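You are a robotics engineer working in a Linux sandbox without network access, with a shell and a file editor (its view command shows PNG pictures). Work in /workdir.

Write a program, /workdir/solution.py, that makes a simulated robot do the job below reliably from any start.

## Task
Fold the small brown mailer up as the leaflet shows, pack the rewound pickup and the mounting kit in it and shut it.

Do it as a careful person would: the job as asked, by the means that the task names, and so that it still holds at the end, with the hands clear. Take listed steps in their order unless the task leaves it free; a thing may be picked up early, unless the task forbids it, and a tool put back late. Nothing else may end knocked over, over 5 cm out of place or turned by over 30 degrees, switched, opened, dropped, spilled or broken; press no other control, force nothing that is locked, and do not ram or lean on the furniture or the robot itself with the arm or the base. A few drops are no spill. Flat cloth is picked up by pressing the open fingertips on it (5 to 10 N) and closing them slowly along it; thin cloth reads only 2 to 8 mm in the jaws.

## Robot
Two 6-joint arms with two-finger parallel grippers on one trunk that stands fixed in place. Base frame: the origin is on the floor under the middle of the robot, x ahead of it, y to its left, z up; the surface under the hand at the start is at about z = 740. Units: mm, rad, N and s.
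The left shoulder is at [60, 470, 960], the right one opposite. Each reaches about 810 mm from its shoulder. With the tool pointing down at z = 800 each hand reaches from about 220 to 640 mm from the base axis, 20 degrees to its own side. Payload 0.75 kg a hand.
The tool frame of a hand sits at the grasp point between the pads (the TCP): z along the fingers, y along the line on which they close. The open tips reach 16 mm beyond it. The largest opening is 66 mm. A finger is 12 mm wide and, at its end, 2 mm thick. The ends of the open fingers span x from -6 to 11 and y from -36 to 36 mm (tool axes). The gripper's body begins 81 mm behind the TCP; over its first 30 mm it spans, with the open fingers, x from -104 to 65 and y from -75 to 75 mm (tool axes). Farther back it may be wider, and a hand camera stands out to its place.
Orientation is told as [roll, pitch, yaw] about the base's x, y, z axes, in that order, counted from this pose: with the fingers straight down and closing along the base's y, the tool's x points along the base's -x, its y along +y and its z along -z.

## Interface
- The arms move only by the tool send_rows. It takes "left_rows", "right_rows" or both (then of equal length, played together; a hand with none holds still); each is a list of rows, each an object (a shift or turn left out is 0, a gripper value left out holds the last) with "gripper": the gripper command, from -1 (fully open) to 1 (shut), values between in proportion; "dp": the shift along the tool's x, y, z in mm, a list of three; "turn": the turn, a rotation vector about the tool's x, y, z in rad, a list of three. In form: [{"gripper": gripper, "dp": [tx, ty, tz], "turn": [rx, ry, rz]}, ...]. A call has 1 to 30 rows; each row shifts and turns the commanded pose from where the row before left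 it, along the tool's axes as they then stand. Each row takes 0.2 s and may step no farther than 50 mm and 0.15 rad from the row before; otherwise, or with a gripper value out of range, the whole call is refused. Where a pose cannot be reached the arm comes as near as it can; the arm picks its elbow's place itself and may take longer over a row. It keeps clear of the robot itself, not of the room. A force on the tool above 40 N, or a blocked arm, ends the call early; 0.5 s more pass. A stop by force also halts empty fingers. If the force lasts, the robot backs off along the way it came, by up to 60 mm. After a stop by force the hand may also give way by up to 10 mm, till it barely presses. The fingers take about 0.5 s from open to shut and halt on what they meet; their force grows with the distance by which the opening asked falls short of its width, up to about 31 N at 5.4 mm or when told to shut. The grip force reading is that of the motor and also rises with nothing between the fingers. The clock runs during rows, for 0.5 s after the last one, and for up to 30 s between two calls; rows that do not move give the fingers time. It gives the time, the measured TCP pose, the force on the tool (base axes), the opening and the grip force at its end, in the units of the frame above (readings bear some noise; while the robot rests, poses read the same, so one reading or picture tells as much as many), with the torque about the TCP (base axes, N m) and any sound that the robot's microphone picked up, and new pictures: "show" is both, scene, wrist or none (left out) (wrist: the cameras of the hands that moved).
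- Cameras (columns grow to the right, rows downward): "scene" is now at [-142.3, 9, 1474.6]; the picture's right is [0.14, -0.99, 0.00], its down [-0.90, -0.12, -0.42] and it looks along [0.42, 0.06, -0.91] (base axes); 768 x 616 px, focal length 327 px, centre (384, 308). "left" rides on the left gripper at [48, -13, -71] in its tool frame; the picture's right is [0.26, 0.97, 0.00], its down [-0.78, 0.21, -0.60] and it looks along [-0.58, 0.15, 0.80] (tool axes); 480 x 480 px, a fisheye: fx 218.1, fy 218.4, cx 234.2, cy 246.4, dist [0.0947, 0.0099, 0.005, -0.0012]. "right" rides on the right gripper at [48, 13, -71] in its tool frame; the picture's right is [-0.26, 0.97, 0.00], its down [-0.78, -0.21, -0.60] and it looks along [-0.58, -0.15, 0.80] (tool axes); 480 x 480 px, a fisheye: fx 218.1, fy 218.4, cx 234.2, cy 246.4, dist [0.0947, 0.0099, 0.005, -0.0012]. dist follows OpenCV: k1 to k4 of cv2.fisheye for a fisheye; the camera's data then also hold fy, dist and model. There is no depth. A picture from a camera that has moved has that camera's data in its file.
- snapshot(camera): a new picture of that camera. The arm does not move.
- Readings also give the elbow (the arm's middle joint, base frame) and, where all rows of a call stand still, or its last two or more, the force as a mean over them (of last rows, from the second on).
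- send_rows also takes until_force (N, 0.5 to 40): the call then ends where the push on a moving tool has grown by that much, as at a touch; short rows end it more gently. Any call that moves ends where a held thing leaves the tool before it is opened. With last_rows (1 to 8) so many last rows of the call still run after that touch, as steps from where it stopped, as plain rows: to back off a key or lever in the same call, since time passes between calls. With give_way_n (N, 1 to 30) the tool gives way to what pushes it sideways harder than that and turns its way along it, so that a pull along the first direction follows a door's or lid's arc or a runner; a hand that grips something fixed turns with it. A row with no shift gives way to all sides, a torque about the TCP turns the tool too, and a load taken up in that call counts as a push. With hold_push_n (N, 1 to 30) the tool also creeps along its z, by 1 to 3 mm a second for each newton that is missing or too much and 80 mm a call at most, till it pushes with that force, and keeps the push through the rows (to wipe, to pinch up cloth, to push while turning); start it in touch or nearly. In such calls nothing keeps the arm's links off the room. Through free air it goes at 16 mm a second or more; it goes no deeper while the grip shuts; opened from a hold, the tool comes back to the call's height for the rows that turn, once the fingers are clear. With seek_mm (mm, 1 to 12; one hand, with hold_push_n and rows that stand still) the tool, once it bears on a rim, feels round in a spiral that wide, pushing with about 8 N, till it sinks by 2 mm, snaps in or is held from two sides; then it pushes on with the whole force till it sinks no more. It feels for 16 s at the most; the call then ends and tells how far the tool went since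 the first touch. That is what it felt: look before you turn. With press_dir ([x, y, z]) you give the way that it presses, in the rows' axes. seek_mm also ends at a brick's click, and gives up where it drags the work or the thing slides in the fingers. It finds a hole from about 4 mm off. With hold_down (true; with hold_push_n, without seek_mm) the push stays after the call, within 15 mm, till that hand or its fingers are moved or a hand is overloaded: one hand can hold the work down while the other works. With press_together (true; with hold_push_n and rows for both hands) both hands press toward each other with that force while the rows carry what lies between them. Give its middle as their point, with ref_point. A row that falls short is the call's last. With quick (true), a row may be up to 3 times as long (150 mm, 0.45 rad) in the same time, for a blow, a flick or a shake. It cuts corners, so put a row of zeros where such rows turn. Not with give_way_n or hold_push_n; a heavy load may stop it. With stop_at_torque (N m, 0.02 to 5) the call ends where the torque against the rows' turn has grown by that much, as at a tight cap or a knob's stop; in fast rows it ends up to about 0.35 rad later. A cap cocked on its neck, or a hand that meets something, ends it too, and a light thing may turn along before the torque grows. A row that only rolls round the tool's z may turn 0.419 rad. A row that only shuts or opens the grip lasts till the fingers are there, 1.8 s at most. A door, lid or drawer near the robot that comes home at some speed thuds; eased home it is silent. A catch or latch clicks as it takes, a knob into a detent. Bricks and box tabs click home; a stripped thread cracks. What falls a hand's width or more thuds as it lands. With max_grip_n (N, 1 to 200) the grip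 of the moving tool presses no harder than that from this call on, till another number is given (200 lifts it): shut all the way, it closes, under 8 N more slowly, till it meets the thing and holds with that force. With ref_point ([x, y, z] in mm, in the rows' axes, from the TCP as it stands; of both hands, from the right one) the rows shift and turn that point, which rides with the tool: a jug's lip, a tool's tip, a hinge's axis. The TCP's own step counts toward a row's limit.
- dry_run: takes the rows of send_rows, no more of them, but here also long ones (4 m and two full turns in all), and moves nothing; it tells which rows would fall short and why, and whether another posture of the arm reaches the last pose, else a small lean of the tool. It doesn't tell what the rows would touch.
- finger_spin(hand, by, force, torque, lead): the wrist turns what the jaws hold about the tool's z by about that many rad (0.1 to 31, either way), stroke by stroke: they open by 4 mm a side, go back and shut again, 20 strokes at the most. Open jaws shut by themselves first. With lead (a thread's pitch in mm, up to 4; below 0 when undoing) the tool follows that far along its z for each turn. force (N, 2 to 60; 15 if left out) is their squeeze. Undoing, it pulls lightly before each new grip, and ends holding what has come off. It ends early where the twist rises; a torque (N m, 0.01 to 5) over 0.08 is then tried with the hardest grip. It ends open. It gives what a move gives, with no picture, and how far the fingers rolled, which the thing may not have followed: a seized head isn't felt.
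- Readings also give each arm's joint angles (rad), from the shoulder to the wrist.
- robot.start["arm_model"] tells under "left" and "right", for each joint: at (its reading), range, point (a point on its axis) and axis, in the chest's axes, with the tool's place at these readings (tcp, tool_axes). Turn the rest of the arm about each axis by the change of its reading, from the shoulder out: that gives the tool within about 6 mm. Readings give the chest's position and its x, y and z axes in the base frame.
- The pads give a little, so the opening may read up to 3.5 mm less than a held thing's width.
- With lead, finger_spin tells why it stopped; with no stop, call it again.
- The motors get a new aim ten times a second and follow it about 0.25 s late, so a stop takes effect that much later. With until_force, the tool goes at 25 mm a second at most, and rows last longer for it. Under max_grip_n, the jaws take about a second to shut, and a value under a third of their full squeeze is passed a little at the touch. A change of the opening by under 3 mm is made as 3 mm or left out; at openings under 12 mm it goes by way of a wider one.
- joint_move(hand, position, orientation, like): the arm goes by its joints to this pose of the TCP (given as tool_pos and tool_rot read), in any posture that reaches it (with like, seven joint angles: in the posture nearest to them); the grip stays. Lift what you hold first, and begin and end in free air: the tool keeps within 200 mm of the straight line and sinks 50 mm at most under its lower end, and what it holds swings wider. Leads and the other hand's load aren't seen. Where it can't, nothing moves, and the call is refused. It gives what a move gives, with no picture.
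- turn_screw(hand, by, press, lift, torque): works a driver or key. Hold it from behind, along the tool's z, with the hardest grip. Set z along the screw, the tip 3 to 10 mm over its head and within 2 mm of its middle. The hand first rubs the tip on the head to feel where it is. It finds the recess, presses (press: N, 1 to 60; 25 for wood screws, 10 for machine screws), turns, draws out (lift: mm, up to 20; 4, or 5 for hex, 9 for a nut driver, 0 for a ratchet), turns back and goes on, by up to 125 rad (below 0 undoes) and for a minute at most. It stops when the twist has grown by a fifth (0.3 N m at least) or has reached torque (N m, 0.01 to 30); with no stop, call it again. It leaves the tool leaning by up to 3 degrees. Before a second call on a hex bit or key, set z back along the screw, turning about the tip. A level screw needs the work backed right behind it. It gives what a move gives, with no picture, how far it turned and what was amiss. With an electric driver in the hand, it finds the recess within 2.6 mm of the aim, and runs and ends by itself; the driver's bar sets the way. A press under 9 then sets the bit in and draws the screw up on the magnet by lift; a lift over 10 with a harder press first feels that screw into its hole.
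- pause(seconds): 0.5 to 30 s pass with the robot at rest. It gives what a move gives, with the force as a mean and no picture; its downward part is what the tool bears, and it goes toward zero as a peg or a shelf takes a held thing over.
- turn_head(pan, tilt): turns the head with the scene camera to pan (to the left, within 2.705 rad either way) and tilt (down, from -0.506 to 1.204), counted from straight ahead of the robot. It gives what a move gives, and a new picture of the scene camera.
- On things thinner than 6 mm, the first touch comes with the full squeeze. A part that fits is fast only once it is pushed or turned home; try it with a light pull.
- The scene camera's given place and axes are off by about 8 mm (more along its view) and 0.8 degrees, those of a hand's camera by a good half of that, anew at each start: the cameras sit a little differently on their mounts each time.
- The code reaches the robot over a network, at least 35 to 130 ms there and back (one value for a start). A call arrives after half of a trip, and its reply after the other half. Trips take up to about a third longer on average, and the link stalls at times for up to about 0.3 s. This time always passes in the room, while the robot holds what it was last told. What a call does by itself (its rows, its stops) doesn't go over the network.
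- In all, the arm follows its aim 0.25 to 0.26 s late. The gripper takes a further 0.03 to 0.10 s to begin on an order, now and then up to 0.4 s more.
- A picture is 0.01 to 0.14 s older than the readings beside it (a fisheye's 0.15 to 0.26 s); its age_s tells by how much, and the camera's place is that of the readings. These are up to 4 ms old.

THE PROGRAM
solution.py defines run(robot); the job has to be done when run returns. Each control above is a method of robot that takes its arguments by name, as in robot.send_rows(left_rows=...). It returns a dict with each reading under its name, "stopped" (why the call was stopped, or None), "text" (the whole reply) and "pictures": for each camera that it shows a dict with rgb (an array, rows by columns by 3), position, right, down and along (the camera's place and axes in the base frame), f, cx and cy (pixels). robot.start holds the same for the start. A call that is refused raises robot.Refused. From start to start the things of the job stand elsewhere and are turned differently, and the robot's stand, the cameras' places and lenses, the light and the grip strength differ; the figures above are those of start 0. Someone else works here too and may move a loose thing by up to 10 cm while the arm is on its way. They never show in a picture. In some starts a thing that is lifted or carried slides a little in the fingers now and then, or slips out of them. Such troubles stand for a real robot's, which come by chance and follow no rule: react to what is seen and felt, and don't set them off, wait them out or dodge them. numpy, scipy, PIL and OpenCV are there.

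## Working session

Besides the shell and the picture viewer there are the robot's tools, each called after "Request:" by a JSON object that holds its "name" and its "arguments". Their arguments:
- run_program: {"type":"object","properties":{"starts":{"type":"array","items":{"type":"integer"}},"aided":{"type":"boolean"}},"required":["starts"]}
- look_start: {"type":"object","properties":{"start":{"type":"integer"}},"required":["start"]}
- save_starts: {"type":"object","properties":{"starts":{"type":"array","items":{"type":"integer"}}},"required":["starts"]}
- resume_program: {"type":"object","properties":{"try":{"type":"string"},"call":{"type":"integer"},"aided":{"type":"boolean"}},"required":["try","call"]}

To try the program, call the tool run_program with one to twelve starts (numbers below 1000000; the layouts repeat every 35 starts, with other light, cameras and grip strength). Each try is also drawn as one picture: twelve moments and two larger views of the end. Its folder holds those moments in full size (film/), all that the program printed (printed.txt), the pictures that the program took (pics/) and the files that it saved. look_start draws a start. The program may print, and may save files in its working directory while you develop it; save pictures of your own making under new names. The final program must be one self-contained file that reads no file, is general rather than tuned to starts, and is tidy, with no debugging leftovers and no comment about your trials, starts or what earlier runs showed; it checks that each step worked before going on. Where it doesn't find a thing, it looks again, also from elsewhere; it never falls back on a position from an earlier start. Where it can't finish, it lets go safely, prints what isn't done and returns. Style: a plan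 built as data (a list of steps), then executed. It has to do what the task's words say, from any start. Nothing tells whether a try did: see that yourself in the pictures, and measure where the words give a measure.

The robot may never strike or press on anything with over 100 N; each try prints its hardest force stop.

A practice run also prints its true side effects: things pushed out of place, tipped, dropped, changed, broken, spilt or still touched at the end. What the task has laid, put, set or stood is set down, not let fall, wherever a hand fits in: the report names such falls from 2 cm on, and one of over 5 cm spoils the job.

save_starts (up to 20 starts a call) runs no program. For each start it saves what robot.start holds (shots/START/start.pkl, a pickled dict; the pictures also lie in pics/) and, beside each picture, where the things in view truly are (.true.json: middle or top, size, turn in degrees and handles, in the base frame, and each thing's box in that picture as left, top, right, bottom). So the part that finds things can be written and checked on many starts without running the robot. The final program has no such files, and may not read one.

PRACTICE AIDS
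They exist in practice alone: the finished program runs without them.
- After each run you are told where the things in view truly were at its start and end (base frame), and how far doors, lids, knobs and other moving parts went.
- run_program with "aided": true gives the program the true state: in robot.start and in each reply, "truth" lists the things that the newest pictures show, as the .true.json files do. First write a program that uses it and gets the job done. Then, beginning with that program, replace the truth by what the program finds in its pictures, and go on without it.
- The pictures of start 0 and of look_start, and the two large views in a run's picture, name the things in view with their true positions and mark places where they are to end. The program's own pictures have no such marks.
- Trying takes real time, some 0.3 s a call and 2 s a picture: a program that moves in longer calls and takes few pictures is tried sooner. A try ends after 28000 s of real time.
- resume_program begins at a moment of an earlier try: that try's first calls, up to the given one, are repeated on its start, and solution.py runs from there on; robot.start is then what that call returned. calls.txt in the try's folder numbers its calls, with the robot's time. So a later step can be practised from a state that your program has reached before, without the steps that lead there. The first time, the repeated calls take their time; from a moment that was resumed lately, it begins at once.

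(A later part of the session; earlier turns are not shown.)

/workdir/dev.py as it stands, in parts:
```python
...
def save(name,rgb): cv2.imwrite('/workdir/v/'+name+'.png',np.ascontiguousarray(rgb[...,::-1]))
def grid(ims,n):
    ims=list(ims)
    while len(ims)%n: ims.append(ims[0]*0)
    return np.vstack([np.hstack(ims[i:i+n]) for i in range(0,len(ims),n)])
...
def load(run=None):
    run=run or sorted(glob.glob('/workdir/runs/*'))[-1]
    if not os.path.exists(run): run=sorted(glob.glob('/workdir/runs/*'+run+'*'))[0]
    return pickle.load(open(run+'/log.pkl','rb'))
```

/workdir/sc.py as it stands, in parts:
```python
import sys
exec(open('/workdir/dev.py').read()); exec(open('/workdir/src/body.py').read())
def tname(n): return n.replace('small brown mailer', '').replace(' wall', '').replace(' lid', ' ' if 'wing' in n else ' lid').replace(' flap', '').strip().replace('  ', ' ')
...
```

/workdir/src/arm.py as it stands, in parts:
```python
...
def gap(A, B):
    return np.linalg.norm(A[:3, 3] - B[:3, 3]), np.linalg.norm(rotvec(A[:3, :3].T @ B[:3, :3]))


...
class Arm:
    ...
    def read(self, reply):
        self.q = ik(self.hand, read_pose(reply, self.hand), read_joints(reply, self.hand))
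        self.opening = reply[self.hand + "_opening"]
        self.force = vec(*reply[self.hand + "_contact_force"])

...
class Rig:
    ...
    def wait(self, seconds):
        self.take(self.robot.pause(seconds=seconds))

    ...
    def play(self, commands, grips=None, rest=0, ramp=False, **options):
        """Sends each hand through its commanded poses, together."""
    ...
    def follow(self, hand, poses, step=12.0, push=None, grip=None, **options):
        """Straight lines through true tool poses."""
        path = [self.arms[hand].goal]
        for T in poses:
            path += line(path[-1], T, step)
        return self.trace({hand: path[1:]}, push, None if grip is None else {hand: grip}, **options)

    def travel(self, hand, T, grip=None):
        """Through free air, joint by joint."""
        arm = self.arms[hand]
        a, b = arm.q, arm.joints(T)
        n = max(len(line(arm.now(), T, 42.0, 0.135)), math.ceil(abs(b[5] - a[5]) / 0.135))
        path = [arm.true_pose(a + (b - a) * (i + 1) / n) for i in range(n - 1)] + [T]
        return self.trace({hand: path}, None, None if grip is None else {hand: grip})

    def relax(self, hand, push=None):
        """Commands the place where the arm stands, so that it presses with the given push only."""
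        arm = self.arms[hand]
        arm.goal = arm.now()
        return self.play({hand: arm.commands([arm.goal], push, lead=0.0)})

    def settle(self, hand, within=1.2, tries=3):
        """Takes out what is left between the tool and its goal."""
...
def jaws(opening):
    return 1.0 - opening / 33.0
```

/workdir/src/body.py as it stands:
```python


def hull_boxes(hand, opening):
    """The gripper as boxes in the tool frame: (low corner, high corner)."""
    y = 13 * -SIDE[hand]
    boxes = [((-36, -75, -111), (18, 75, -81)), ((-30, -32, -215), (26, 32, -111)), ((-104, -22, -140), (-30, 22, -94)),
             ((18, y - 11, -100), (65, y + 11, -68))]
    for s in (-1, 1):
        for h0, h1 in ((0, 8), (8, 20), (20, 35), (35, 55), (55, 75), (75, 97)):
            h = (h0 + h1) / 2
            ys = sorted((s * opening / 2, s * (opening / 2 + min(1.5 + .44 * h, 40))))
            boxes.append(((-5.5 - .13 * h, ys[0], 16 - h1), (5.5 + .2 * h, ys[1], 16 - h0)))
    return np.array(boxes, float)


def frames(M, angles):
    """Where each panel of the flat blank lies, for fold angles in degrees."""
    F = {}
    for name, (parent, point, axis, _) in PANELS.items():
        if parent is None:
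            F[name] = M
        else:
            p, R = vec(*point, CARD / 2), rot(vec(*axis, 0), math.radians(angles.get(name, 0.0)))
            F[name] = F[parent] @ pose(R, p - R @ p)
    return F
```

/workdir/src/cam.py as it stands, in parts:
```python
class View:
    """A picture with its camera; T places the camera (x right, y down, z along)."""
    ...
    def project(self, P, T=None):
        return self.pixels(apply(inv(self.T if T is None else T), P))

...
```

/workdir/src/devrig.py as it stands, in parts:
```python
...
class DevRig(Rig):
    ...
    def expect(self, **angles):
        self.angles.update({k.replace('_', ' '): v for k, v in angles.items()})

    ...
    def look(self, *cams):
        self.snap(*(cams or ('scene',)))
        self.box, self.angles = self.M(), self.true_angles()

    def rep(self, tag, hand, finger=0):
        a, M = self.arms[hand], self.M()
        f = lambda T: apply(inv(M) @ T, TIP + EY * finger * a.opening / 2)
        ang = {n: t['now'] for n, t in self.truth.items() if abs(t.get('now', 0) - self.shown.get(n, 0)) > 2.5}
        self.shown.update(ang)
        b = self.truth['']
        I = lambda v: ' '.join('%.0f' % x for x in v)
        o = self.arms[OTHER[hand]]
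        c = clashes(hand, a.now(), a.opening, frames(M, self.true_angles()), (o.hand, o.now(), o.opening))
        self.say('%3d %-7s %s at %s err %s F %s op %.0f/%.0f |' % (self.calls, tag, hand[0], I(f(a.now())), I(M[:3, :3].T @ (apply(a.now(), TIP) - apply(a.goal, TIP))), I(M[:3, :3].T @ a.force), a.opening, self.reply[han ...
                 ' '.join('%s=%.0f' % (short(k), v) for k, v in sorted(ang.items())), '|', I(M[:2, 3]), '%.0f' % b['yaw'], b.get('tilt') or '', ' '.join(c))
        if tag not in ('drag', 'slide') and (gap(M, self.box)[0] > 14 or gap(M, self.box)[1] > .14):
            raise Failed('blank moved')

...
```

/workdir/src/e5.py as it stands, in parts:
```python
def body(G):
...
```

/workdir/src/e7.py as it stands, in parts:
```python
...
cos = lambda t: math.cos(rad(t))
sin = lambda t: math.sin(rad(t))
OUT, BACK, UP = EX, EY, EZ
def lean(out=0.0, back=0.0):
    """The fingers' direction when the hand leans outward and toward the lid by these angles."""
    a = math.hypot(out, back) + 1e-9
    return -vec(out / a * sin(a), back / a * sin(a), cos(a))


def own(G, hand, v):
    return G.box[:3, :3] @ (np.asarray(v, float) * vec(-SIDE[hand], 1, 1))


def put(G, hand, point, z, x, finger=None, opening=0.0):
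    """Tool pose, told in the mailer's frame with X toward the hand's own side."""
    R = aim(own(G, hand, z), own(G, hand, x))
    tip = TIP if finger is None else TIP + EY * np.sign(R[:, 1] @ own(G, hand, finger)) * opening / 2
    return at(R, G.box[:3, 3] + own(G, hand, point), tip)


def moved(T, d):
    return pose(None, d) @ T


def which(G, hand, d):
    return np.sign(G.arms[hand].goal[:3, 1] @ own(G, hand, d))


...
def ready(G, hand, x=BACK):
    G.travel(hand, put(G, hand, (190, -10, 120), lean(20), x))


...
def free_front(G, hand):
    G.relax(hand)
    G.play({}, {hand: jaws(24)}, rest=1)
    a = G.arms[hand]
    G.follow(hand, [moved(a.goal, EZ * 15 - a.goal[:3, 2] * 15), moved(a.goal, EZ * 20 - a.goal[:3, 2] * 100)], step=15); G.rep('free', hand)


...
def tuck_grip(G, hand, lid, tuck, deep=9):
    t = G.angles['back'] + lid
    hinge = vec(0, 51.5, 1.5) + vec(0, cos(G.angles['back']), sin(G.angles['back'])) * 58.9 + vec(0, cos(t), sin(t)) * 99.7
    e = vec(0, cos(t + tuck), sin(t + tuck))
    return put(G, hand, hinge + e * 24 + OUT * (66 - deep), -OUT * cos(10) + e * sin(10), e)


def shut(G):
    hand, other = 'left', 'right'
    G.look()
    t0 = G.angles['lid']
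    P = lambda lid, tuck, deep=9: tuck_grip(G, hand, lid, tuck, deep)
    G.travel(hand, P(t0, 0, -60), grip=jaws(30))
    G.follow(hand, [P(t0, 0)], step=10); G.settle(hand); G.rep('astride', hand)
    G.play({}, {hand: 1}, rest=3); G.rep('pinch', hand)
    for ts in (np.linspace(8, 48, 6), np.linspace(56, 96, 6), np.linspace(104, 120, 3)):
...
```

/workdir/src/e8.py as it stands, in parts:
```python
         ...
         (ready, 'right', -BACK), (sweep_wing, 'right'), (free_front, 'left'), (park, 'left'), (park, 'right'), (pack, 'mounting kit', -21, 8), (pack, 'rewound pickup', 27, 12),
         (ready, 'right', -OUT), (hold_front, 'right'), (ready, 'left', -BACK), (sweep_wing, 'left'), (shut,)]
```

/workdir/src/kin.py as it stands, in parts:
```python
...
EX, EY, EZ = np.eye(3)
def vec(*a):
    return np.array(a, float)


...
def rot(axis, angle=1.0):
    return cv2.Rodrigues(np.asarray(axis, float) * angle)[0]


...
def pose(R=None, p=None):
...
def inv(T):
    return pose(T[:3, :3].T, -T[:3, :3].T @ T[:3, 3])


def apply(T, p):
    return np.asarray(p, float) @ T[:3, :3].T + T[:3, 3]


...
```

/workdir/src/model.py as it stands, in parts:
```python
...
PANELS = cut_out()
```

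Request:
{"name": "resume_program", "arguments": {"try": "049_start7", "call": 244, "aided": true}}

```text
start 7: the program ran to its end; ended at 687 s after 83 calls; force stops 0; side effects: parcel goods was pushed out of place; pickup mailer flap is still touched; pickup mailer left dust is still touched; rewound pickup does not stay where it was left; mounting kit does not stay where it was left; pickup mailer does not stay where it was left; picture: runs/051_start7/film.png
truly, at the start (base frame, mm): small brown mailer middle [302.0, 68.0, 741.0], turned -88.0 degrees; rewound pickup middle [410.0, -174.0, 756.0], turned 130.0 degrees; small brown mailer inside top [306.0, 68.0, 743.0], turned -88.0 degrees; mounting kit middle [347.0, -226.0, 756.0], turned 130.0 degrees; small brown mailer back wall middle [383.0, 71.0, 741.0], turned to -0.0 degrees (shut 90.0, open 0.0); small brown mailer left back ear middle [378.0, 173.0, 741.0], turned to 0.0 degrees (shut 90.0, open 0.0); small brown mailer left outer wall middle [298.0, 181.0, 741.0], turned to -0.0 degrees (shut 90.0, open 0.0); small brown mailer front wall middle [222.0, 65.0, 741.0], turned to 0.0 degrees (shut 90.0, open 0.0); small brown mailer left wall top middle [297.0, 214.0, 741.0], turned to -0.0 degrees (shut 90.0, open 0.0); small brown mailer left front ear middle [219.0, 168.0, 741.0], turned to -0.0 degrees (shut 90.0, open 0.0); small brown mailer lid middle [463.0, 74.0, 741.0], turned to -0.0 degrees (shut 90.0, open 0.0); small brown mailer right back ear middle [385.0, -31.0, 741.0], turned to 0.0 degrees (shut 90.0, open 0.0); small brown mailer left lid wing middle [459.0, 167.0, 741.0], turned to 0.0 degrees (shut 90.0, open 0.0); small brown mailer left inner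 wall middle [296.0, 246.0, 741.0], turned to -0.0 degrees (shut 90.0, open 0.0); small brown mailer right outer wall middle [306.0, -45.0, 741.0], turned to -0.0 degrees (shut 90.0, open 0.0); small brown mailer right front ear middle [226.0, -37.0, 741.0], turned to -0.0 degrees (shut 90.0, open 0.0)
truly, at the end (base frame, mm): small brown mailer middle [403.0, 3.0, 748.0], turned -91.0 degrees; rewound pickup middle [396.0, -24.0, 759.0], turned 179.0 degrees; small brown mailer inside top [407.0, 3.0, 750.0], turned -91.0 degrees; mounting kit middle [395.0, 24.0, 756.0], turned 179.0 degrees; small brown mailer left lid wing middle [408.0, 78.0, 839.0], turned to 94.2 degrees (shut 90.0, open 0.0); small brown mailer tuck flap middle [381.0, 10.0, 879.0], turned to 98.9 degrees (shut 90.0, open 0.0); small brown mailer left wall top middle [401.0, 86.0, 804.0], turned to 81.9 degrees (shut 90.0, open 0.0); small brown mailer lid middle [426.0, 8.0, 853.0], turned to 26.9 degrees (shut 90.0, open 0.0); small brown mailer right lid wing middle [407.0, -67.0, 846.0], turned to 82.0 degrees (shut 90.0, open 0.0); small brown mailer left inner wall middle [402.0, 81.0, 776.0], turned to 97.3 degrees (shut 90.0, open 0.0); small brown mailer left outer wall middle [403.0, 88.0, 774.0], turned to 89.6 degrees (shut 90.0, open 0.0); small brown mailer left front ear middle [373.0, 85.0, 771.0], turned to 89.4 degrees (shut 90.0, open 0.0); small brown mailer right wall top middle [400.0, -74.0, 811.0], turned to 81.6 degrees (shut 90.0, open 0.0); small brown mailer right front ear middle [372.0, -75.0, 779.0], turned to 89.4 degrees (shut 90.0, open 0.0); small brown mailer right outer wall middle [401.0, -79.0, 782.0], turned to 89.6 degrees (shut 90.0, open 0.0);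 small brown mailer right inner wall middle [401.0, -72.0, 783.0], turned to 97.6 degrees (shut 90.0, open 0.0)
truly, parts that move: small brown mailer back wall turns from 90 (shut) to 0 (open) degrees: -0 at the start, -0 to 90.4 on the way, 90.4 at the end; small brown mailer left back ear turns from 90 (shut) to 0 (open) degrees: 0 at the start, 0 to 89.5 on the way, 89.5 at the end; small brown mailer left outer wall turns from 90 (shut) to 0 (open) degrees: -0 at the start, -0 to 89.6 on the way, 89.6 at the end; small brown mailer front wall turns from 90 (shut) to 0 (open) degrees: 0 at the start, 0 to 90 on the way, 88.3 at the end; small brown mailer left wall top turns from 90 (shut) to 0 (open) degrees: -0 at the start, -0 to 81.9 on the way, 81.9 at the end; small brown mailer left front ear turns from 90 (shut) to 0 (open) degrees: -0 at the start, -0 to 89.4 on the way, 89.4 at the end; small brown mailer lid turns from 90 (shut) to 0 (open) degrees: -0 at the start, -3 to 26.9 on the way, 26.9 at the end; small brown mailer right back ear turns from 90 (shut) to 0 (open) degrees: 0 at the start, 0 to 89.5 on the way, 89.4 at the end
```

```bash
cd /workdir; ./o 170 | grep -v "^-- .*\(park\|ready\)"
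```

```text
-- 33 sweep_wing ['right'] from call 245 t 515.5
248 behind  r at 95 71 94 err -0 -2 0 F 9 -11 5 op 0/24 | back=89 front=89 lbe=89 lfe=89 li=97 lo=90 lt=82 rbe=89 rfe=89 ri=98 ro=90 rt=81 | 386 11 -92  
249 sweep   r at 103 45 96 err 2 3 2 F -4 15 -7 op 0/24 | rw=15 | 385 11 -93  rw/+2
250 sweep   r at 82 26 94 err 2 2 0 F 9 -7 5 op 0/24 | rw=70 | 385 11 -93  rw/+0
251 sweep   r at 48 32 93 err -0 -4 -1 F 11 -13 4 op 0/24 | lid=-3 rw=144 | 387 13 -91  rw/+0
253 off     r at 144 17 133 err -2 -0 1 F -6 11 -7 op 0/24 | rw=87 | 387 13 -91  
-- 34 free_front ['left'] from call 253 t 538.9
256 free    l at -106 -53 137 err -1 -2 0 F 6 6 -6 op 24/0 |  | 387 14 -91  
-- 37 pack ['mounting kit', -21, 8] from call 258 t 550.8
265 astride r at 369 -34 15 err 0 0 2 F -6 8 -10 op 64/0 |  | 387 14 -91  
266 grip    r at 371 -35 15 err 3 -1 2 F -4 5 -1 op 40/8 |  | 387 14 -91  
267 lift    r at 367 -37 89 err -2 -2 1 F 2 -0 -9 op 40/8 |  | 387 14 -91  
269 above   r at -22 -1 82 err -1 -1 -2 F 22 -10 -0 op 40/8 |  | 387 14 -91  
274 down    r at -23 2 10 err -2 -1 3 F 6 -2 5 op 40/8 |  | 387 14 -91  
276 off     r at 128 -48 90 err -2 -0 2 F -14 8 -5 op 49/0 |  | 387 14 -91  
mounting kit [-22.  -5.  11.] 179.0 0
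-- 38 pack ['rewound pickup', 27, 12] from call 277 t 585.1
283 astride r at 313 34 14 err -2 -1 1 F -4 3 4 op 45/0 |  | 387 14 -91  
284 grip    r at 314 34 13 err -1 -2 0 F 2 -4 5 op 18/11 |  | 387 14 -91  
285 lift    r at 314 35 88 err -0 -1 0 F 1 -3 -9 op 18/11 |  | 387 14 -91  
287 above   r at 27 -2 85 err 0 -2 1 F 18 -9 -1 op 18/12 |  | 387 14 -91  
292 down    r at 24 2 9 err -3 -1 3 F 4 -2 4 op 18/11 |  | 387 14 -91  
294 off     r at 129 -47 89 err -1 -0 1 F -14 7 -3 op 31/0 |  | 387 14 -91  
rewound pickup [23.  0. 11.] 179.0 0
-- 40 hold_front ['right'] from call 297 t 624.6
300 astride r at 38 -55 46 err 2 -2 0 F 8 -6 7 op 24/0 |  | 387 14 -91  
301 pinch   r at 37 -53 46 err 1 -1 0 F 7 -7 5 op 2/31 |  | 386 14 -92  front/+0
302 hold    r at 37 -53 46 err -0 0 -0 F -4 5 5 op 2/31 |  | 386 14 -91  front/+0
-- 42 sweep_wing ['left'] from call 303 t 633.9
306 behind  l at -97 73 95 err -1 -0 1 F -6 -11 5 op 0/22 |  | 386 14 -91  
307 sweep   l at -106 43 96 err -3 3 2 F 2 14 -8 op 0/22 | lw=18 | 386 14 -91  lw/-1
308 sweep   l at -84 26 95 err -3 3 1 F -8 -7 3 op 0/22 | lw=67 | 385 14 -91  lw/-0
309 sweep   l at -47 36 93 err -0 -2 -1 F -8 -12 5 op 0/21 | lw=148 | 386 13 -92  lw/-0
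311 off     l at -144 21 131 err 1 1 0 F 4 11 -8 op 0/21 | lw=90 | 386 13 -92  
-- 43 shut [] from call 311 t 656.5
314 astride l at -58 57 184 err -1 -1 0 F -5 -11 6 op 30/0 |  | 386 13 -92  
315 pinch   l at -57 58 185 err -0 0 1 F -6 -10 6 op 2/31 |  | 386 12 -92  tuck/-0
316 twist   l at -57 25 176 err -0 -2 1 F 5 11 -9 op 2/31 | lid=5 tuck=45 | 386 12 -92  tuck/-0
317 twist   l at -57 12 153 err -0 -1 1 F 6 12 -1 op 2/31 | lid=8 tuck=96 | 386 12 -92  tuck/+0
318 twist   l at -57 -6 139 err 5 -10 -2 F 5 6 -2 op 3/31 | lid=25 tuck=100 | 392 8 -95  tuck/-0 lw/+1
319 twist   l at -57 -9 139 err 4 -5 2 F 8 10 -1 op 4/31 |  | 393 9 -94 1 tuck/+1 lw/+1
321 twist   l at -57 -10 139 err 2 -2 2 F 4 3 6 op 3/31 |  | 391 10 -93  tuck/+1 lw/+1
324 free    r at 97 -71 138 err -1 -1 1 F -10 8 -5 op 23/0 | lw=94 rw=82 | 403 3 -91 4 
FAILED blank moved
```

```bash
cd /workdir; python3 - <<'E'
exec(open('/workdir/dev.py').read())
L=load('051')
P=[p for d in L[-4:] for c,p in d.get('pics',{}).items()]
ims=[]
for p in P:
    im=p['rgb']
    if 'dist' not in p or p['dist'] is None:
        u=View(p).project([380,30,820]).astype(int);im=im[u[1]-70:u[1]+70,u[0]-70:u[0]+70]
    ims.append(cv2.resize(im,(560,560),interpolation=cv2.INTER_CUBIC))
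save('a',grid(ims,3))
E
```

```text
(no output)
```

View /workdir/v/a.png

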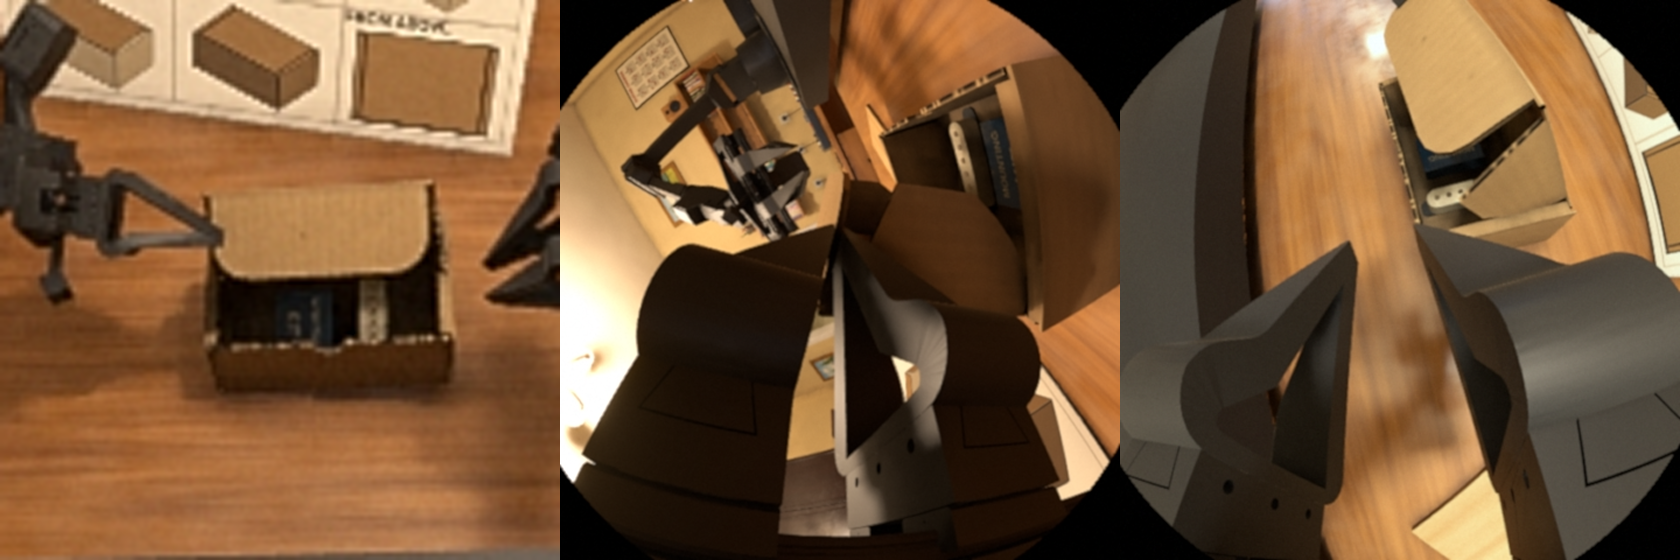

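```bash
cd /workdir
python3 - <<'E'
s=open('/workdir/src/e7.py').read()
i=s.index("def shut(G):")
s=s[:i]+'''def fold_tuck(G):
    hand, other = 'left', 'right'
    G.look()
    t0 = G.angles['lid']
    P = lambda lid, tuck, deep=9: tuck_grip(G, hand, lid, tuck, deep)
    G.travel(hand, P(t0, 0, -60), grip=jaws(30))
    G.follow(hand, [P(t0, 0)], step=10); G.settle(hand); G.rep('astride', hand)
    G.play({}, {hand: 1}, rest=3); G.rep('pinch', hand)
    G.follow(hand, [P(t0 + t / 5, t) for t in np.linspace(8, 90, 11)] + [P(22, 90)], step=8); G.rep('twist', hand)
    G.expect(lid=22, tuck=90)
    free_front(G, other)
    G.follow(hand, [P(t, 90) for t in np.linspace(26, 50, 7)], step=6); G.rep('lower', hand)
    G.wait(4)
    G.follow(hand, [P(t, 25 + 1.3 * t) for t in np.linspace(46, 26, 4)], step=8); G.rep('back', hand)
    G.play({}, {hand: jaws(16)}, rest=1); G.rep('open', hand)
    G.follow(hand, [P(26, 59, -50)], step=12); G.rep('away', hand)
    G.expect(lid=26, tuck=55)


def backstop(G, hand):
    G.look()
    P = lambda off: put(G, hand, (20, 55 + off, 32), lean(53, 22), OUT)
    G.travel(hand, moved(P(25), own(G, hand, (90, 0, 50))), grip=1)
    G.follow(hand, [P(20), P(1)], step=12); G.rep('stop', hand)


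def shut(G, hand):
    G.look()
    u, n = lambda t: vec(0, -sin(t), cos(t)), lambda t: vec(0, cos(t), sin(t))
    hinge, wide = vec(-28, 52.5, 60.4), 41

    def P(lid, tuck, off=1.5):
        p = hinge + u(lid) * 99.7 + u(lid + tuck) * 34 + n(lid + tuck) * off
        tilt = next(t for t in range(60) if (p + n(t) * wide - hinge) @ n(lid) > 2.5)
        return put(G, hand, p, lean(0, -tilt), OUT, -BACK, wide)
    t0, p0 = G.angles['lid'], G.angles['tuck']
    G.travel(hand, P(t0, p0, 30), grip=jaws(wide))
    f = which(G, hand, -BACK)
    G.follow(hand, [P(t0, p0)], step=8); G.rep('touch', hand, f)
    for lid, tuck in ((40, 75), (48, 92), (53, 108), (58, 112), (63, 112), (67, 109)):
        G.follow(hand, [P(lid, tuck)], step=4); G.rep('close', hand, f)
    Q = lambda t, o: put(G, hand, hinge + u(t) * 72 + n(t) * 1.5, lean(0, -31), OUT, BACK, o)
    G.follow(hand, [Q(69, 64)], step=2, grip=jaws(64), ramp=True); G.rep('wide', hand, -f)
    for ts in ((74, 80), (85, 91)):
        G.follow(hand, [Q(t, 64) for t in ts], step=4); G.rep('press', hand, -f)
    G.relax(hand, -EZ * 12); G.rep('home', hand, -f)
    G.wait(10)
    G.follow(hand, [moved(Q(90, 64), EZ * 70)], step=12); G.rep('off', hand, -f)
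    G.expect(lid=90, tuck=90)
    G.wait(10)
    G.look('scene', 'left', 'right'); G.rep('end', hand)
'''
open('/workdir/src/e7.py','w').write(s)
s=open('/workdir/src/e8.py').read()
s=s.replace("(shut,)]","(fold_tuck,), (backstop, 'right'), (shut, 'left')]")
open('/workdir/src/e8.py','w').write(s)
s=open('/workdir/src/devrig.py').read()
s=s.replace("> 14 or gap(M, self.box)[1] > .14)","> 24 or gap(M, self.box)[1] > .2)")
open('/workdir/src/devrig.py','w').write(s)
E
./mk kin.py cam.py model.py body.py arm.py devrig.py e7.py e8.py; ./dry 44 45 | sed -n '/-- 42/,$p';  ./mk -r 051 311 kin.py cam.py model.py body.py arm.py devrig.py e7.py e8.py
```

```text
-- 42 sweep_wing   sweep_wing:880 l:lw/+5 0
-- 42 sweep_wing   sweep_wing:882 l:lw/+5 0
-- 43 fold_tuck   free_front:865 r:rw/+4 0
-- 44 backstop   backstop:946 r:lid/+4 0 r:rw/+4 0 r:rt/+4 0 r:ri/+4 0
      stop r q [ 0.57  1.05  1.1   1.17  1.15 -1.38] tip [20. 56. 32.]
-- 45 shut   shut:959 l:lid/+4 0 l:tuck/+4 0 l:lw/+4 0 l:REACH 0.2
-- 45 shut   shut:961 l:REACH 0.29
      touch l q [-0.97  1.08  0.29  0.03  1.84  0.55] tip [ 28.  -4. 157.]
      close l q [-1.05  0.82  0.89  0.17  1.42  0.45] tip [ 28. -23. 127.]
      close l q [-1.13  0.75  1.13  0.41  1.19  0.25] tip [ 28. -26. 110.]
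      close l q [-1.13  0.77  1.14  0.44  1.15  0.23] tip [ 28. -21.  97.]
-- 45 shut   shut:963 l:tuck/+4 0
      close l q [-1.15  0.77  1.18  0.51  1.11  0.17] tip [ 28. -21.  89.]
      close l q [-1.18  0.76  1.25  0.63  1.06  0.05] tip [ 28. -23.  82.]
      close l q [-1.21  0.77  1.3   0.76  1.03 -0.08] tip [ 28. -27.  78.]
-- 45 shut   shut:965 l:tuck/+4 0
      wide l q [-1.21  0.76  1.3   0.65  1.03 -0.01] tip [ 28. -42.  71.]
-- 45 shut   shut:967 l:tuck/+4 0 l:tuck/+5 0
      press l q [-1.22  0.78  1.31  0.67  1.01 -0.04] tip [ 28. -46.  58.]
      press l q [-1.22  0.8   1.32  0.68  0.99 -0.07] tip [ 28. -47.  44.]
      home l q [-1.22  0.8   1.32  0.68  0.99 -0.07] tip [ 28. -47.  44.]
-- 45 shut   shut:970 l:tuck/+5 0 l:tuck/+4 0
      off l q [-1.22  0.68  1.28  0.62  1.12  0.04] tip [ 28. -47. 115.]
      end l q [-1.22  0.68  1.28  0.62  1.12  0.04] tip [ 28. -47. 115.]
```

```bash
cd /workdir; python3 - <<'E'
s=open('/workdir/src/e7.py').read()
s=s.replace("""[P(t0 + t / 5, t) for t in np.linspace(8, 90, 11)] + [P(22, 90)]""","""[P(t0 + t / 6, t) for t in np.linspace(8, 90, 11)]""").replace("G.expect(lid=22, tuck=90)","G.expect(lid=15, tuck=90)").replace("np.linspace(26, 50, 7)","np.linspace(20, 50, 7)")
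s=s.replace("""(20, 55 + off, 32)""","""(10, 55 + off, 32)""").replace("""    G.travel(hand, moved(P(25), own(G, hand, (90, 0, 50))), grip=1)
    G.follow(hand, [P(20), P(1)], step=12)""","""    G.travel(hand, moved(P(0), own(G, hand, (130, -20, 70))), grip=1)
    G.follow(hand, [moved(P(20), own(G, hand, (70, 0, 20))), P(15), P(1)], step=15)""")
s=s.replace("vec(-28, 52.5, 60.4), 41","vec(-18, 52.5, 60.4), 41").replace("lean(0, -tilt), OUT, -BACK, wide)","lean(max(0, 16 - tilt / 2), -tilt), OUT, -BACK, wide)")
s=s.replace("""    G.travel(hand, P(t0, p0, 30), grip=jaws(wide))
    f = which(G, hand, -BACK)
    G.follow(hand, [P(t0, p0)], step=8)""","""    G.travel(hand, moved(P(t0, p0, 25), own(G, hand, OUT) * 130), grip=jaws(wide))
    f = which(G, hand, -BACK)
    G.follow(hand, [P(t0, p0, 25)], step=35)
    G.follow(hand, [P(t0, p0)], step=8)""")
s=s.replace("G.follow(hand, [P(lid, tuck)], step=4); G.rep('close', hand, f)","G.expect(lid=lid, tuck=tuck); G.follow(hand, [P(lid, tuck)], step=4); G.rep('close', hand, f)")
open('/workdir/src/e7.py','w').write(s)
E
./mk kin.py cam.py model.py body.py arm.py devrig.py e7.py e8.py; ./dry 44 45 | sed -n '/-- 42/,$p' | head -12;  ./mk -r 051 311 kin.py cam.py model.py body.py arm.py devrig.py e7.py e8.py
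```

```text
-- 42 sweep_wing   sweep_wing:880 l:lw/+5 0
-- 42 sweep_wing   sweep_wing:882 l:lw/+5 0
-- 43 fold_tuck   free_front:865 r:rw/+4 0
-- 44 backstop   backstop:946 r:lid/+4 0 r:rw/+4 0
      stop r q [ 0.59  1.07  1.06  1.17  1.14 -1.35] tip [10. 56. 32.]
      touch l q [-0.9   0.68  1.07 -0.16  1.25  0.68] tip [ 18.  -4. 157.]
      close l q [-1.    0.64  1.24  0.05  1.08  0.53] tip [ 18. -23. 127.]
      close l q [-1.11  0.66  1.3   0.4   1.02  0.26] tip [ 18. -26. 110.]
      close l q [-1.11  0.68  1.3   0.43  1.    0.23] tip [ 18. -21.  97.]
      close l q [-1.13  0.7   1.31  0.51  1.    0.16] tip [ 18. -21.  89.]
      close l q [-1.17  0.73  1.32  0.64  1.02  0.03] tip [ 18. -23.  82.]
      close l q [-1.21  0.74  1.36  0.78  1.   -0.1 ] tip [ 18. -27.  78.]
```

```bash
cd /workdir; python3 - <<'E'
s=open('/workdir/src/e7.py').read()
s=s.replace("""    G.relax(hand)
    G.play({}, {hand: jaws(24)}, rest=1)""","""    G.relax(hand)
    G.play({}, {hand: jaws(13)}, rest=1)""")
s=s.replace("(130, -20, 70))), grip=1)","(170, -20, 70))), grip=1)")
s=s.replace("""    G.look()
    P = lambda off: put(G, hand, (10""","""    G.look()
    ready(G, hand, -OUT)
    P = lambda off: put(G, hand, (10""")
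open('/workdir/src/e7.py','w').write(s)
E
./mk kin.py cam.py model.py body.py arm.py devrig.py e7.py e8.py; ./dry | sed -n '/-- 42/,$p' | head -12;  ./mk -r 051 311 kin.py cam.py model.py body.py arm.py devrig.py e7.py e8.py
```

```text
-- 42 sweep_wing   sweep_wing:880 l:lw/+5 0
-- 42 sweep_wing   sweep_wing:882 l:lw/+5 0
-- 44 backstop   backstop:947 r:lid/+4 0 r:rw/+4 0
```

Request:
{"name": "resume_program", "arguments": {"try": "051_start7", "call": 311, "aided": true}}

```text
start 7: the program ran to its end; ended at 746 s after 40 calls; force stops 0; side effects: parcel goods was pushed out of place; pickup mailer lid is still touched; picture: runs/052_start7/film.png
truly, at the start (base frame, mm): small brown mailer middle [302.0, 68.0, 741.0], turned -88.0 degrees; rewound pickup middle [410.0, -174.0, 756.0], turned 130.0 degrees; small brown mailer inside top [306.0, 68.0, 743.0], turned -88.0 degrees; mounting kit middle [347.0, -226.0, 756.0], turned 130.0 degrees; small brown mailer back wall middle [383.0, 71.0, 741.0], turned to -0.0 degrees (shut 90.0, open 0.0); small brown mailer left back ear middle [378.0, 173.0, 741.0], turned to 0.0 degrees (shut 90.0, open 0.0); small brown mailer left outer wall middle [298.0, 181.0, 741.0], turned to -0.0 degrees (shut 90.0, open 0.0); small brown mailer front wall middle [222.0, 65.0, 741.0], turned to 0.0 degrees (shut 90.0, open 0.0); small brown mailer left wall top middle [297.0, 214.0, 741.0], turned to -0.0 degrees (shut 90.0, open 0.0); small brown mailer left front ear middle [219.0, 168.0, 741.0], turned to -0.0 degrees (shut 90.0, open 0.0); small brown mailer lid middle [463.0, 74.0, 741.0], turned to -0.0 degrees (shut 90.0, open 0.0); small brown mailer right back ear middle [385.0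, -31.0, 741.0], turned to 0.0 degrees (shut 90.0, open 0.0); small brown mailer left lid wing middle [459.0, 167.0, 741.0], turned to 0.0 degrees (shut 90.0, open 0.0); small brown mailer left inner wall middle [296.0, 246.0, 741.0], turned to -0.0 degrees (shut 90.0, open 0.0); small brown mailer right outer wall middle [306.0, -45.0, 741.0], turned to -0.0 degrees (shut 90.0, open 0.0); small brown mailer right front ear middle [226.0, -37.0, 741.0], turned to -0.0 degrees (shut 90.0, open 0.0)
truly, at the end (base frame, mm): small brown mailer middle [373.0, 15.0, 741.0], turned -96.0 degrees; rewound pickup middle [372.0, -9.0, 751.0], turned 175.0 degrees; mounting kit middle [370.0, 40.0, 751.0], turned 174.0 degrees; small brown mailer tuck flap middle [333.0, 20.0, 870.0], turned to 59.6 degrees (shut 90.0, open 0.0); small brown mailer back wall middle [424.0, 10.0, 771.0], turned to 90.5 degrees (shut 90.0, open 0.0); small brown mailer lid middle [391.0, 13.0, 838.0], turned to 41.0 degrees (shut 90.0, open 0.0); small brown mailer right lid wing middle [367.0, -57.0, 824.0], turned to 87.6 degrees (shut 90.0, open 0.0); small brown mailer right back ear middle [393.0, -68.0, 769.0], turned to 89.5 degrees (shut 90.0, open 0.0); small brown mailer right wall top middle [364.0, -64.0, 801.0], turned to 81.4 degrees (shut 90.0, open 0.0); small brown mailer front wall middle [321.0, 21.0, 771.0], turned to 89.4 degrees (shut 90.0, open 0.0); small brown mailer right inner wall middle [364.0, -61.0, 773.0], turned to 97.8 degrees (shut 90.0, open 0.0); small brown mailer right outer wall middle [364.0, -68.0, 771.0], turned to 89.6 degrees (shut 90.0, open 0.0); small brown mailer left wall top middle [382.0, 95.0, 801.0], turned to 81.9 degrees (shut 90.0,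 open 0.0); small brown mailer left inner wall middle [381.0, 91.0, 773.0], turned to 97.3 degrees (shut 90.0, open 0.0); small brown mailer left outer wall middle [382.0, 98.0, 771.0], turned to 89.6 degrees (shut 90.0, open 0.0); small brown mailer left front ear middle [353.0, 98.0, 770.0], turned to 89.4 degrees (shut 90.0, open 0.0)
truly, parts that move: small brown mailer back wall turns from 90 (shut) to 0 (open) degrees: -0 at the start, -0 to 91.3 on the way, 90.5 at the end; small brown mailer left back ear turns from 90 (shut) to 0 (open) degrees: 0 at the start, 0 to 89.5 on the way, 89.5 at the end; small brown mailer left outer wall turns from 90 (shut) to 0 (open) degrees: -0 at the start, -0 to 89.6 on the way, 89.6 at the end; small brown mailer front wall turns from 90 (shut) to 0 (open) degrees: 0 at the start, 0 to 90.3 on the way, 89.4 at the end; small brown mailer left wall top turns from 90 (shut) to 0 (open) degrees: -0 at the start, -0 to 81.9 on the way, 81.9 at the end; small brown mailer left front ear turns from 90 (shut) to 0 (open) degrees: -0 at the start, -0 to 89.4 on the way, 89.4 at the end; small brown mailer lid turns from 90 (shut) to 0 (open) degrees: -0 at the start, -3 to 69.7 on the way, 41 at the end; small brown mailer right back ear turns from 90 (shut) to 0 (open) degrees: 0 at the start, 0 to 89.5 on the way, 89.5 at the end
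```

```bash
cd /workdir; ./o 170 | grep -v "^-- .*\(park\|ready\)"
```

```text
-- 43 fold_tuck [] from call 311 t 656.5
317 astride l at -57 57 184 err 0 -1 -0 F 4 10 -10 op 30/0 | back=89 front=90 lbe=89 lfe=89 li=97 lo=90 lt=82 lw=90 rbe=89 rfe=89 ri=98 ro=90 rt=81 rw=87 | 386 12 -92  
318 pinch   l at -57 56 184 err 0 -2 0 F 5 10 -2 op 2/31 |  | 386 12 -92  tuck/-0
319 twist   l at -57 6 154 err 1 -2 2 F 6 10 -2 op 2/32 | lid=11 tuck=89 | 386 13 -92  tuck/+1 lw/+2
322 free    r at 106 -54 139 err -2 -1 2 F -10 8 -6 op 14/0 |  | 386 13 -92  
323 lower   l at -56 -40 109 err -0 -1 2 F 0 2 5 op 2/30 | lid=48 | 387 14 -92  tuck/+0 lw/+2
325 back    l at -56 -18 153 err -1 -0 -0 F -4 -10 7 op 2/31 | lid=26 tuck=57 | 391 14 -92  tuck/+1
326 open    l at -56 -18 153 err -1 0 -0 F -1 -3 3 op 16/0 | tuck=52 | 391 14 -92  
327 away    l at -115 -17 154 err -1 1 1 F 4 10 -10 op 16/0 |  | 391 14 -92  
-- 44 backstop ['right'] from call 327 t 689.1
331 stop    r at 10 60 32 err 0 0 -0 F -13 19 -9 op 0/21 |  | 387 15 -93  back/+3 lid/+4 rw/+4
-- 45 shut ['left'] from call 331 t 700.3
335 touch   l at 18 -21 158 err -1 1 -0 F 10 9 3 op 41/0 |  | 386 15 -94  tuck/-0
336 close   l at 18 -41 128 err 0 0 4 F 15 12 -0 op 41/1 | lid=39 tuck=68 | 386 15 -94  tuck/-0
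337 close   l at 19 -46 105 err 1 -1 3 F 2 -1 9 op 41/0 | lid=47 tuck=86 | 387 14 -94  tuck/-0
338 close   l at 19 -45 90 err 2 -2 1 F -15 -10 4 op 41/1 | lid=54 tuck=99 | 391 12 -96  tuck/-0
339 close   l at 20 -46 82 err 2 -3 2 F 3 -1 8 op 41/1 | tuck=103 | 392 12 -97  lid/+0 tuck/-0
340 close   l at 20 -47 75 err 2 -2 3 F 0 -2 7 op 41/1 | lid=58 | 393 12 -97  lid/+0 tuck/-0
341 close   l at 20 -47 71 err 1 1 6 F -1 1 9 op 42/4 | tuck=106 | 393 12 -97  lid/+0 tuck/-0
342 wide    l at 18 -7 102 err 2 6 14 F 9 6 -1 op 64/1 | lid=52 tuck=60 | 387 13 -97  lid/+0 tuck/-3
343 press   l at 17 -15 87 err 2 2 12 F -1 -2 14 op 66/10 | lid=65 tuck=47 | 388 12 -97  lid/+0 tuck/-2
344 press   l at 17 -13 85 err 2 6 23 F -2 -3 21 op 66/13 | lid=70 | 388 11 -97 2 lid/+0 tuck/-2
345 home    l at 17 -13 85 err 0 -0 -0 F -2 -2 10 op 66/13 |  | 388 11 -97 2 lid/+0 tuck/-2
   !! 347 stopped in row 3 (left hand): the held thing left the tool; the commanded pose is now the  []
347 off     l at 19 1 116 err 0 0 0 F -1 -1 0 op 64/0 | lid=41 tuck=60 | 373 15 -96  lid/+0 tuck/+2
351 end     l at 21 -26 98 err 0 0 -0 F -1 -1 1 op 64/0 |  | 373 15 -96  lid/+0 tuck/+2
```

```bash
cd /workdir; python3 - <<'E'
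import pickle
L=pickle.load(open('/workdir/runs/052_start7/log.pkl','rb'))
for d in L:
    if d.get('truth') and 336<=d['n']<=345:
        t={x['name'][19:]:x.get('now') for x in d['truth']}
        print(d['n'],[t.get(k) for k in ('back wall','front wall','lid','tuck flap','left lid wing','right lid wing')])
s=open('/workdir/src/e7.py').read()
s=s.replace("(10, 55 + off, 32), lean(53, 22)","(16, 55 + off, 34), lean(48, 32)").replace("P(15), P(1)]","P(15), P(-1)]")
s=s.replace("((40, 75), (48, 92), (53, 108), (58, 112), (63, 112), (67, 109))","((39, 78), (45, 98), (49, 116), (56, 120), (62, 117), (68, 111))")
s=s.replace("""    G.look()
    u, n = lambda t""","""    G.look()
    G.box[:3, 3] += G.box[:3, 1] * 1
    u, n = lambda t""")
open('/workdir/src/e7.py','w').write(s)
E
./mk kin.py cam.py model.py body.py arm.py devrig.py e7.py e8.py; ./dry 44 | sed -n '/-- 42/,$p' | head -12;  ./mk -r 052 327 kin.py cam.py model.py body.py arm.py devrig.py e7.py e8.py
```

```text
336 [91.0, None, 39.0, 67.5, 89.7, 87.4]
337 [91.2, 89.8, 47.4, 86.4, 89.7, 87.9]
338 [91.3, 89.8, 53.5, 99.4, 89.7, 88.1]
339 [91.3, 89.8, 53.9, 102.9, 89.7, 88.1]
340 [91.3, 89.8, 58.1, 104.3, 89.7, 88.2]
341 [91.3, 90.3, 58.0, 106.4, 89.7, 88.2]
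342 [91.3, 89.3, 51.8, 59.6, 89.7, 88.0]
343 [90.8, 89.3, 65.3, 47.1, 89.7, 88.4]
344 [90.4, 89.4, 69.7, 45.7, 89.7, 88.5]
345 [90.3, 89.4, 69.6, 46.0, 89.7, 88.5]
-- 42 sweep_wing   sweep_wing:880 l:lw/+5 0
-- 42 sweep_wing   sweep_wing:882 l:lw/+5 0
-- 44 backstop   backstop:947 r:JOINT1 1.2
      stop r q [ 0.57  1.2   0.79  1.06  1.37 -1.07] tip [16. 54. 34.]
```

Request:
{"name": "resume_program", "arguments": {"try": "052_start7", "call": 327, "aided": true}}

```text
start 7: the program ran to its end; ended at 745 s after 24 calls; force stops 0; side effects: parcel goods was pushed out of place; pickup mailer lid is still touched; picture: runs/053_start7/film.png
truly, at the start (base frame, mm): small brown mailer middle [302.0, 68.0, 741.0], turned -88.0 degrees; rewound pickup middle [410.0, -174.0, 756.0], turned 130.0 degrees; small brown mailer inside top [306.0, 68.0, 743.0], turned -88.0 degrees; mounting kit middle [347.0, -226.0, 756.0], turned 130.0 degrees; small brown mailer back wall middle [383.0, 71.0, 741.0], turned to -0.0 degrees (shut 90.0, open 0.0); small brown mailer left back ear middle [378.0, 173.0, 741.0], turned to 0.0 degrees (shut 90.0, open 0.0); small brown mailer left outer wall middle [298.0, 181.0, 741.0], turned to -0.0 degrees (shut 90.0, open 0.0); small brown mailer front wall middle [222.0, 65.0, 741.0], turned to 0.0 degrees (shut 90.0, open 0.0); small brown mailer left wall top middle [297.0, 214.0, 741.0], turned to -0.0 degrees (shut 90.0, open 0.0); small brown mailer left front ear middle [219.0, 168.0, 741.0], turned to -0.0 degrees (shut 90.0, open 0.0); small brown mailer lid middle [463.0, 74.0, 741.0], turned to -0.0 degrees (shut 90.0, open 0.0); small brown mailer right back ear middle [385.0, -31.0,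 741.0], turned to 0.0 degrees (shut 90.0, open 0.0); small brown mailer left lid wing middle [459.0, 167.0, 741.0], turned to 0.0 degrees (shut 90.0, open 0.0); small brown mailer left inner wall middle [296.0, 246.0, 741.0], turned to -0.0 degrees (shut 90.0, open 0.0); small brown mailer right outer wall middle [306.0, -45.0, 741.0], turned to -0.0 degrees (shut 90.0, open 0.0); small brown mailer right front ear middle [226.0, -37.0, 741.0], turned to -0.0 degrees (shut 90.0, open 0.0)
truly, at the end (base frame, mm): small brown mailer middle [373.0, 15.0, 741.0], turned -92.0 degrees; rewound pickup middle [378.0, -10.0, 751.0], turned 178.0 degrees; mounting kit middle [373.0, 38.0, 751.0], turned 177.0 degrees; small brown mailer tuck flap middle [334.0, 16.0, 870.0], turned to 64.1 degrees (shut 90.0, open 0.0); small brown mailer back wall middle [424.0, 13.0, 771.0], turned to 90.5 degrees (shut 90.0, open 0.0); small brown mailer lid middle [392.0, 14.0, 838.0], turned to 40.1 degrees (shut 90.0, open 0.0); small brown mailer right lid wing middle [372.0, -58.0, 825.0], turned to 87.5 degrees (shut 90.0, open 0.0); small brown mailer right back ear middle [399.0, -66.0, 769.0], turned to 89.5 degrees (shut 90.0, open 0.0); small brown mailer right wall top middle [370.0, -65.0, 801.0], turned to 81.4 degrees (shut 90.0, open 0.0); small brown mailer front wall middle [322.0, 17.0, 771.0], turned to 89.6 degrees (shut 90.0, open 0.0); small brown mailer right inner wall middle [370.0, -62.0, 773.0], turned to 97.8 degrees (shut 90.0, open 0.0); small brown mailer right outer wall middle [370.0, -69.0, 771.0], turned to 89.6 degrees (shut 90.0, open 0.0); small brown mailer left wall top middle [377.0, 95.0, 801.0], turned to 81.9 degrees (shut 90.0, open 0.0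); small brown mailer left inner wall middle [376.0, 91.0, 773.0], turned to 97.3 degrees (shut 90.0, open 0.0); small brown mailer left front ear middle [347.0, 96.0, 770.0], turned to 89.4 degrees (shut 90.0, open 0.0); small brown mailer left outer wall middle [377.0, 98.0, 771.0], turned to 89.6 degrees (shut 90.0, open 0.0)
truly, parts that move: small brown mailer back wall turns from 90 (shut) to 0 (open) degrees: -0 at the start, -0 to 91.3 on the way, 90.5 at the end; small brown mailer left back ear turns from 90 (shut) to 0 (open) degrees: 0 at the start, 0 to 89.5 on the way, 89.5 at the end; small brown mailer left outer wall turns from 90 (shut) to 0 (open) degrees: -0 at the start, -0 to 89.6 on the way, 89.6 at the end; small brown mailer front wall turns from 90 (shut) to 0 (open) degrees: 0 at the start, 0 to 89.8 on the way, 89.6 at the end; small brown mailer left wall top turns from 90 (shut) to 0 (open) degrees: -0 at the start, -0 to 81.9 on the way, 81.9 at the end; small brown mailer left front ear turns from 90 (shut) to 0 (open) degrees: -0 at the start, -0 to 89.4 on the way, 89.4 at the end; small brown mailer lid turns from 90 (shut) to 0 (open) degrees: -0 at the start, -1.7 to 66.4 on the way, 40.1 at the end; small brown mailer right back ear turns from 90 (shut) to 0 (open) degrees: 0 at the start, 0 to 89.5 on the way, 89.5 at the end
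```

```bash
cd /workdir; ./o 170 | grep -v "^-- .*\(park\|ready\)"
```

```text
-- 44 backstop ['right'] from call 327 t 689.1
   ?? backstop:947 r:JOINT1 1.2
331 stop    r at 16 57 34 err 0 -1 0 F -15 25 -10 op 0/21 | back=91 front=90 lbe=90 lfe=89 li=97 lo=90 lt=82 lw=90 lid=26 rbe=90 rfe=89 ri=98 ro=90 rt=81 rw=87 tuck=52 | 
-- 45 shut ['left'] from call 331 t 700.1
335 touch   l at 18 -21 160 err 0 1 1 F 18 16 -0 op 41/0 |  | 387 14 -93  tuck/-0
336 close   l at 19 -40 128 err 1 -1 5 F 16 12 -0 op 41/1 | lid=38 tuck=69 | 386 14 -92  tuck/-0
337 close   l at 19 -42 107 err 3 -3 3 F 2 -1 6 op 41/0 | lid=45 tuck=92 | 386 12 -91  tuck/-0
338 close   l at 19 -36 98 err 6 -4 5 F -15 -13 3 op 41/1 | lid=48 tuck=111 | 387 10 -91  tuck/-0
339 close   l at 19 -39 84 err 4 -4 1 F 2 -2 6 op 41/1 | lid=56 tuck=116 | 388 11 -92  lid/+0 tuck/-0
340 close   l at 19 -41 75 err 3 -3 1 F 2 0 7 op 41/0 |  | 389 12 -93  lid/+0 tuck/-0
341 close   l at 18 -44 65 err 1 -1 2 F 2 2 6 op 41/2 | lid=61 tuck=112 | 389 13 -93  lid/+0 tuck/-0
342 wide    l at 18 -1 103 err 2 6 15 F 6 4 -1 op 64/1 | lid=48 tuck=64 | 381 13 -93  lid/+0
343 press   l at 18 -6 91 err 2 4 15 F 2 -1 16 op 66/10 | lid=61 tuck=57 | 381 13 -93 1 lid/+0 tuck/-2
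344 press   l at 18 -3 89 err 3 9 26 F -2 -1 23 op 66/11 | lid=66 | 381 12 -93 4 tuck/-2
345 home    l at 18 -3 89 err 0 0 0 F -1 -1 11 op 66/10 |  | 381 12 -93 4 tuck/-2
   !! 347 stopped in row 3 (left hand): the held thing left the tool; the commanded pose is now the  []
347 off     l at 19 -3 120 err 0 0 0 F -1 -1 0 op 63/0 | lid=40 tuck=64 | 373 15 -92  lid/+0 tuck/+2
351 end     l at 19 -29 103 err 0 0 0 F -1 -1 -0 op 63/0 |  | 373 15 -92  lid/+0 tuck/+2
```

```bash
cd /workdir; cat > side.py <<'E'
exec(open('/workdir/dev.py').read())
exec(open('/workdir/src/body.py').read())
import sys
L=load(sys.argv[1]); want=[int(a) for a in sys.argv[2:]]
ims=[];ang={}
for d in L:
    if not d.get('truth') or 'now' not in d: continue
    for t in d['truth']:
        n=t['name'].replace('small brown mailer','').replace(' wall','').replace(' lid wing',' wing').replace(' flap','').strip()
        if 'now' in t: ang[n]=t['now']
        if n=='': b=t
    if d['n'] not in want: continue
    M=pose(rot(EZ,math.radians(b['yaw'])),[*b['centre'][:2],740])
    im=np.full((440,520,3),255,np.uint8)
    px=lambda P:np.round(np.c_[(P[:,1]+150)*2,(200-P[:,2])*2]).astype(np.int32)
    for n,F in frames(np.eye(4),ang).items():
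        if n in('base','front','back','lid','tuck','left wing'):
            o=np.array(PANELS[n][3],float)
            for z in (0,3): cv2.polylines(im,[px(apply(F,np.c_[o,np.full(len(o),z)]))],True,(150,90,0),1)
    for h,c in (('left',(255,0,0)),('right',(0,0,255))):
        T=inv(M)@d['now'][h]
        for bx in hull_boxes(h,d[h+'_opening']):
            P=apply(T,np.array([[x,y,z] for x in bx[:,0] for y in bx[:,1] for z in bx[:,2]]))
            cv2.polylines(im,[cv2.convexHull(px(P))],True,c,1)
    cv2.putText(im,'%d lid %.1f tuck %.1f'%(d['n'],ang['lid'],ang['tuck']),(5,430),0,.6,(0,0,0),1);ims.append(im)
save('a',grid(ims,3))
E
python3 side.py 053 338 339 340 341 342 343
```

```text
(no output)
```

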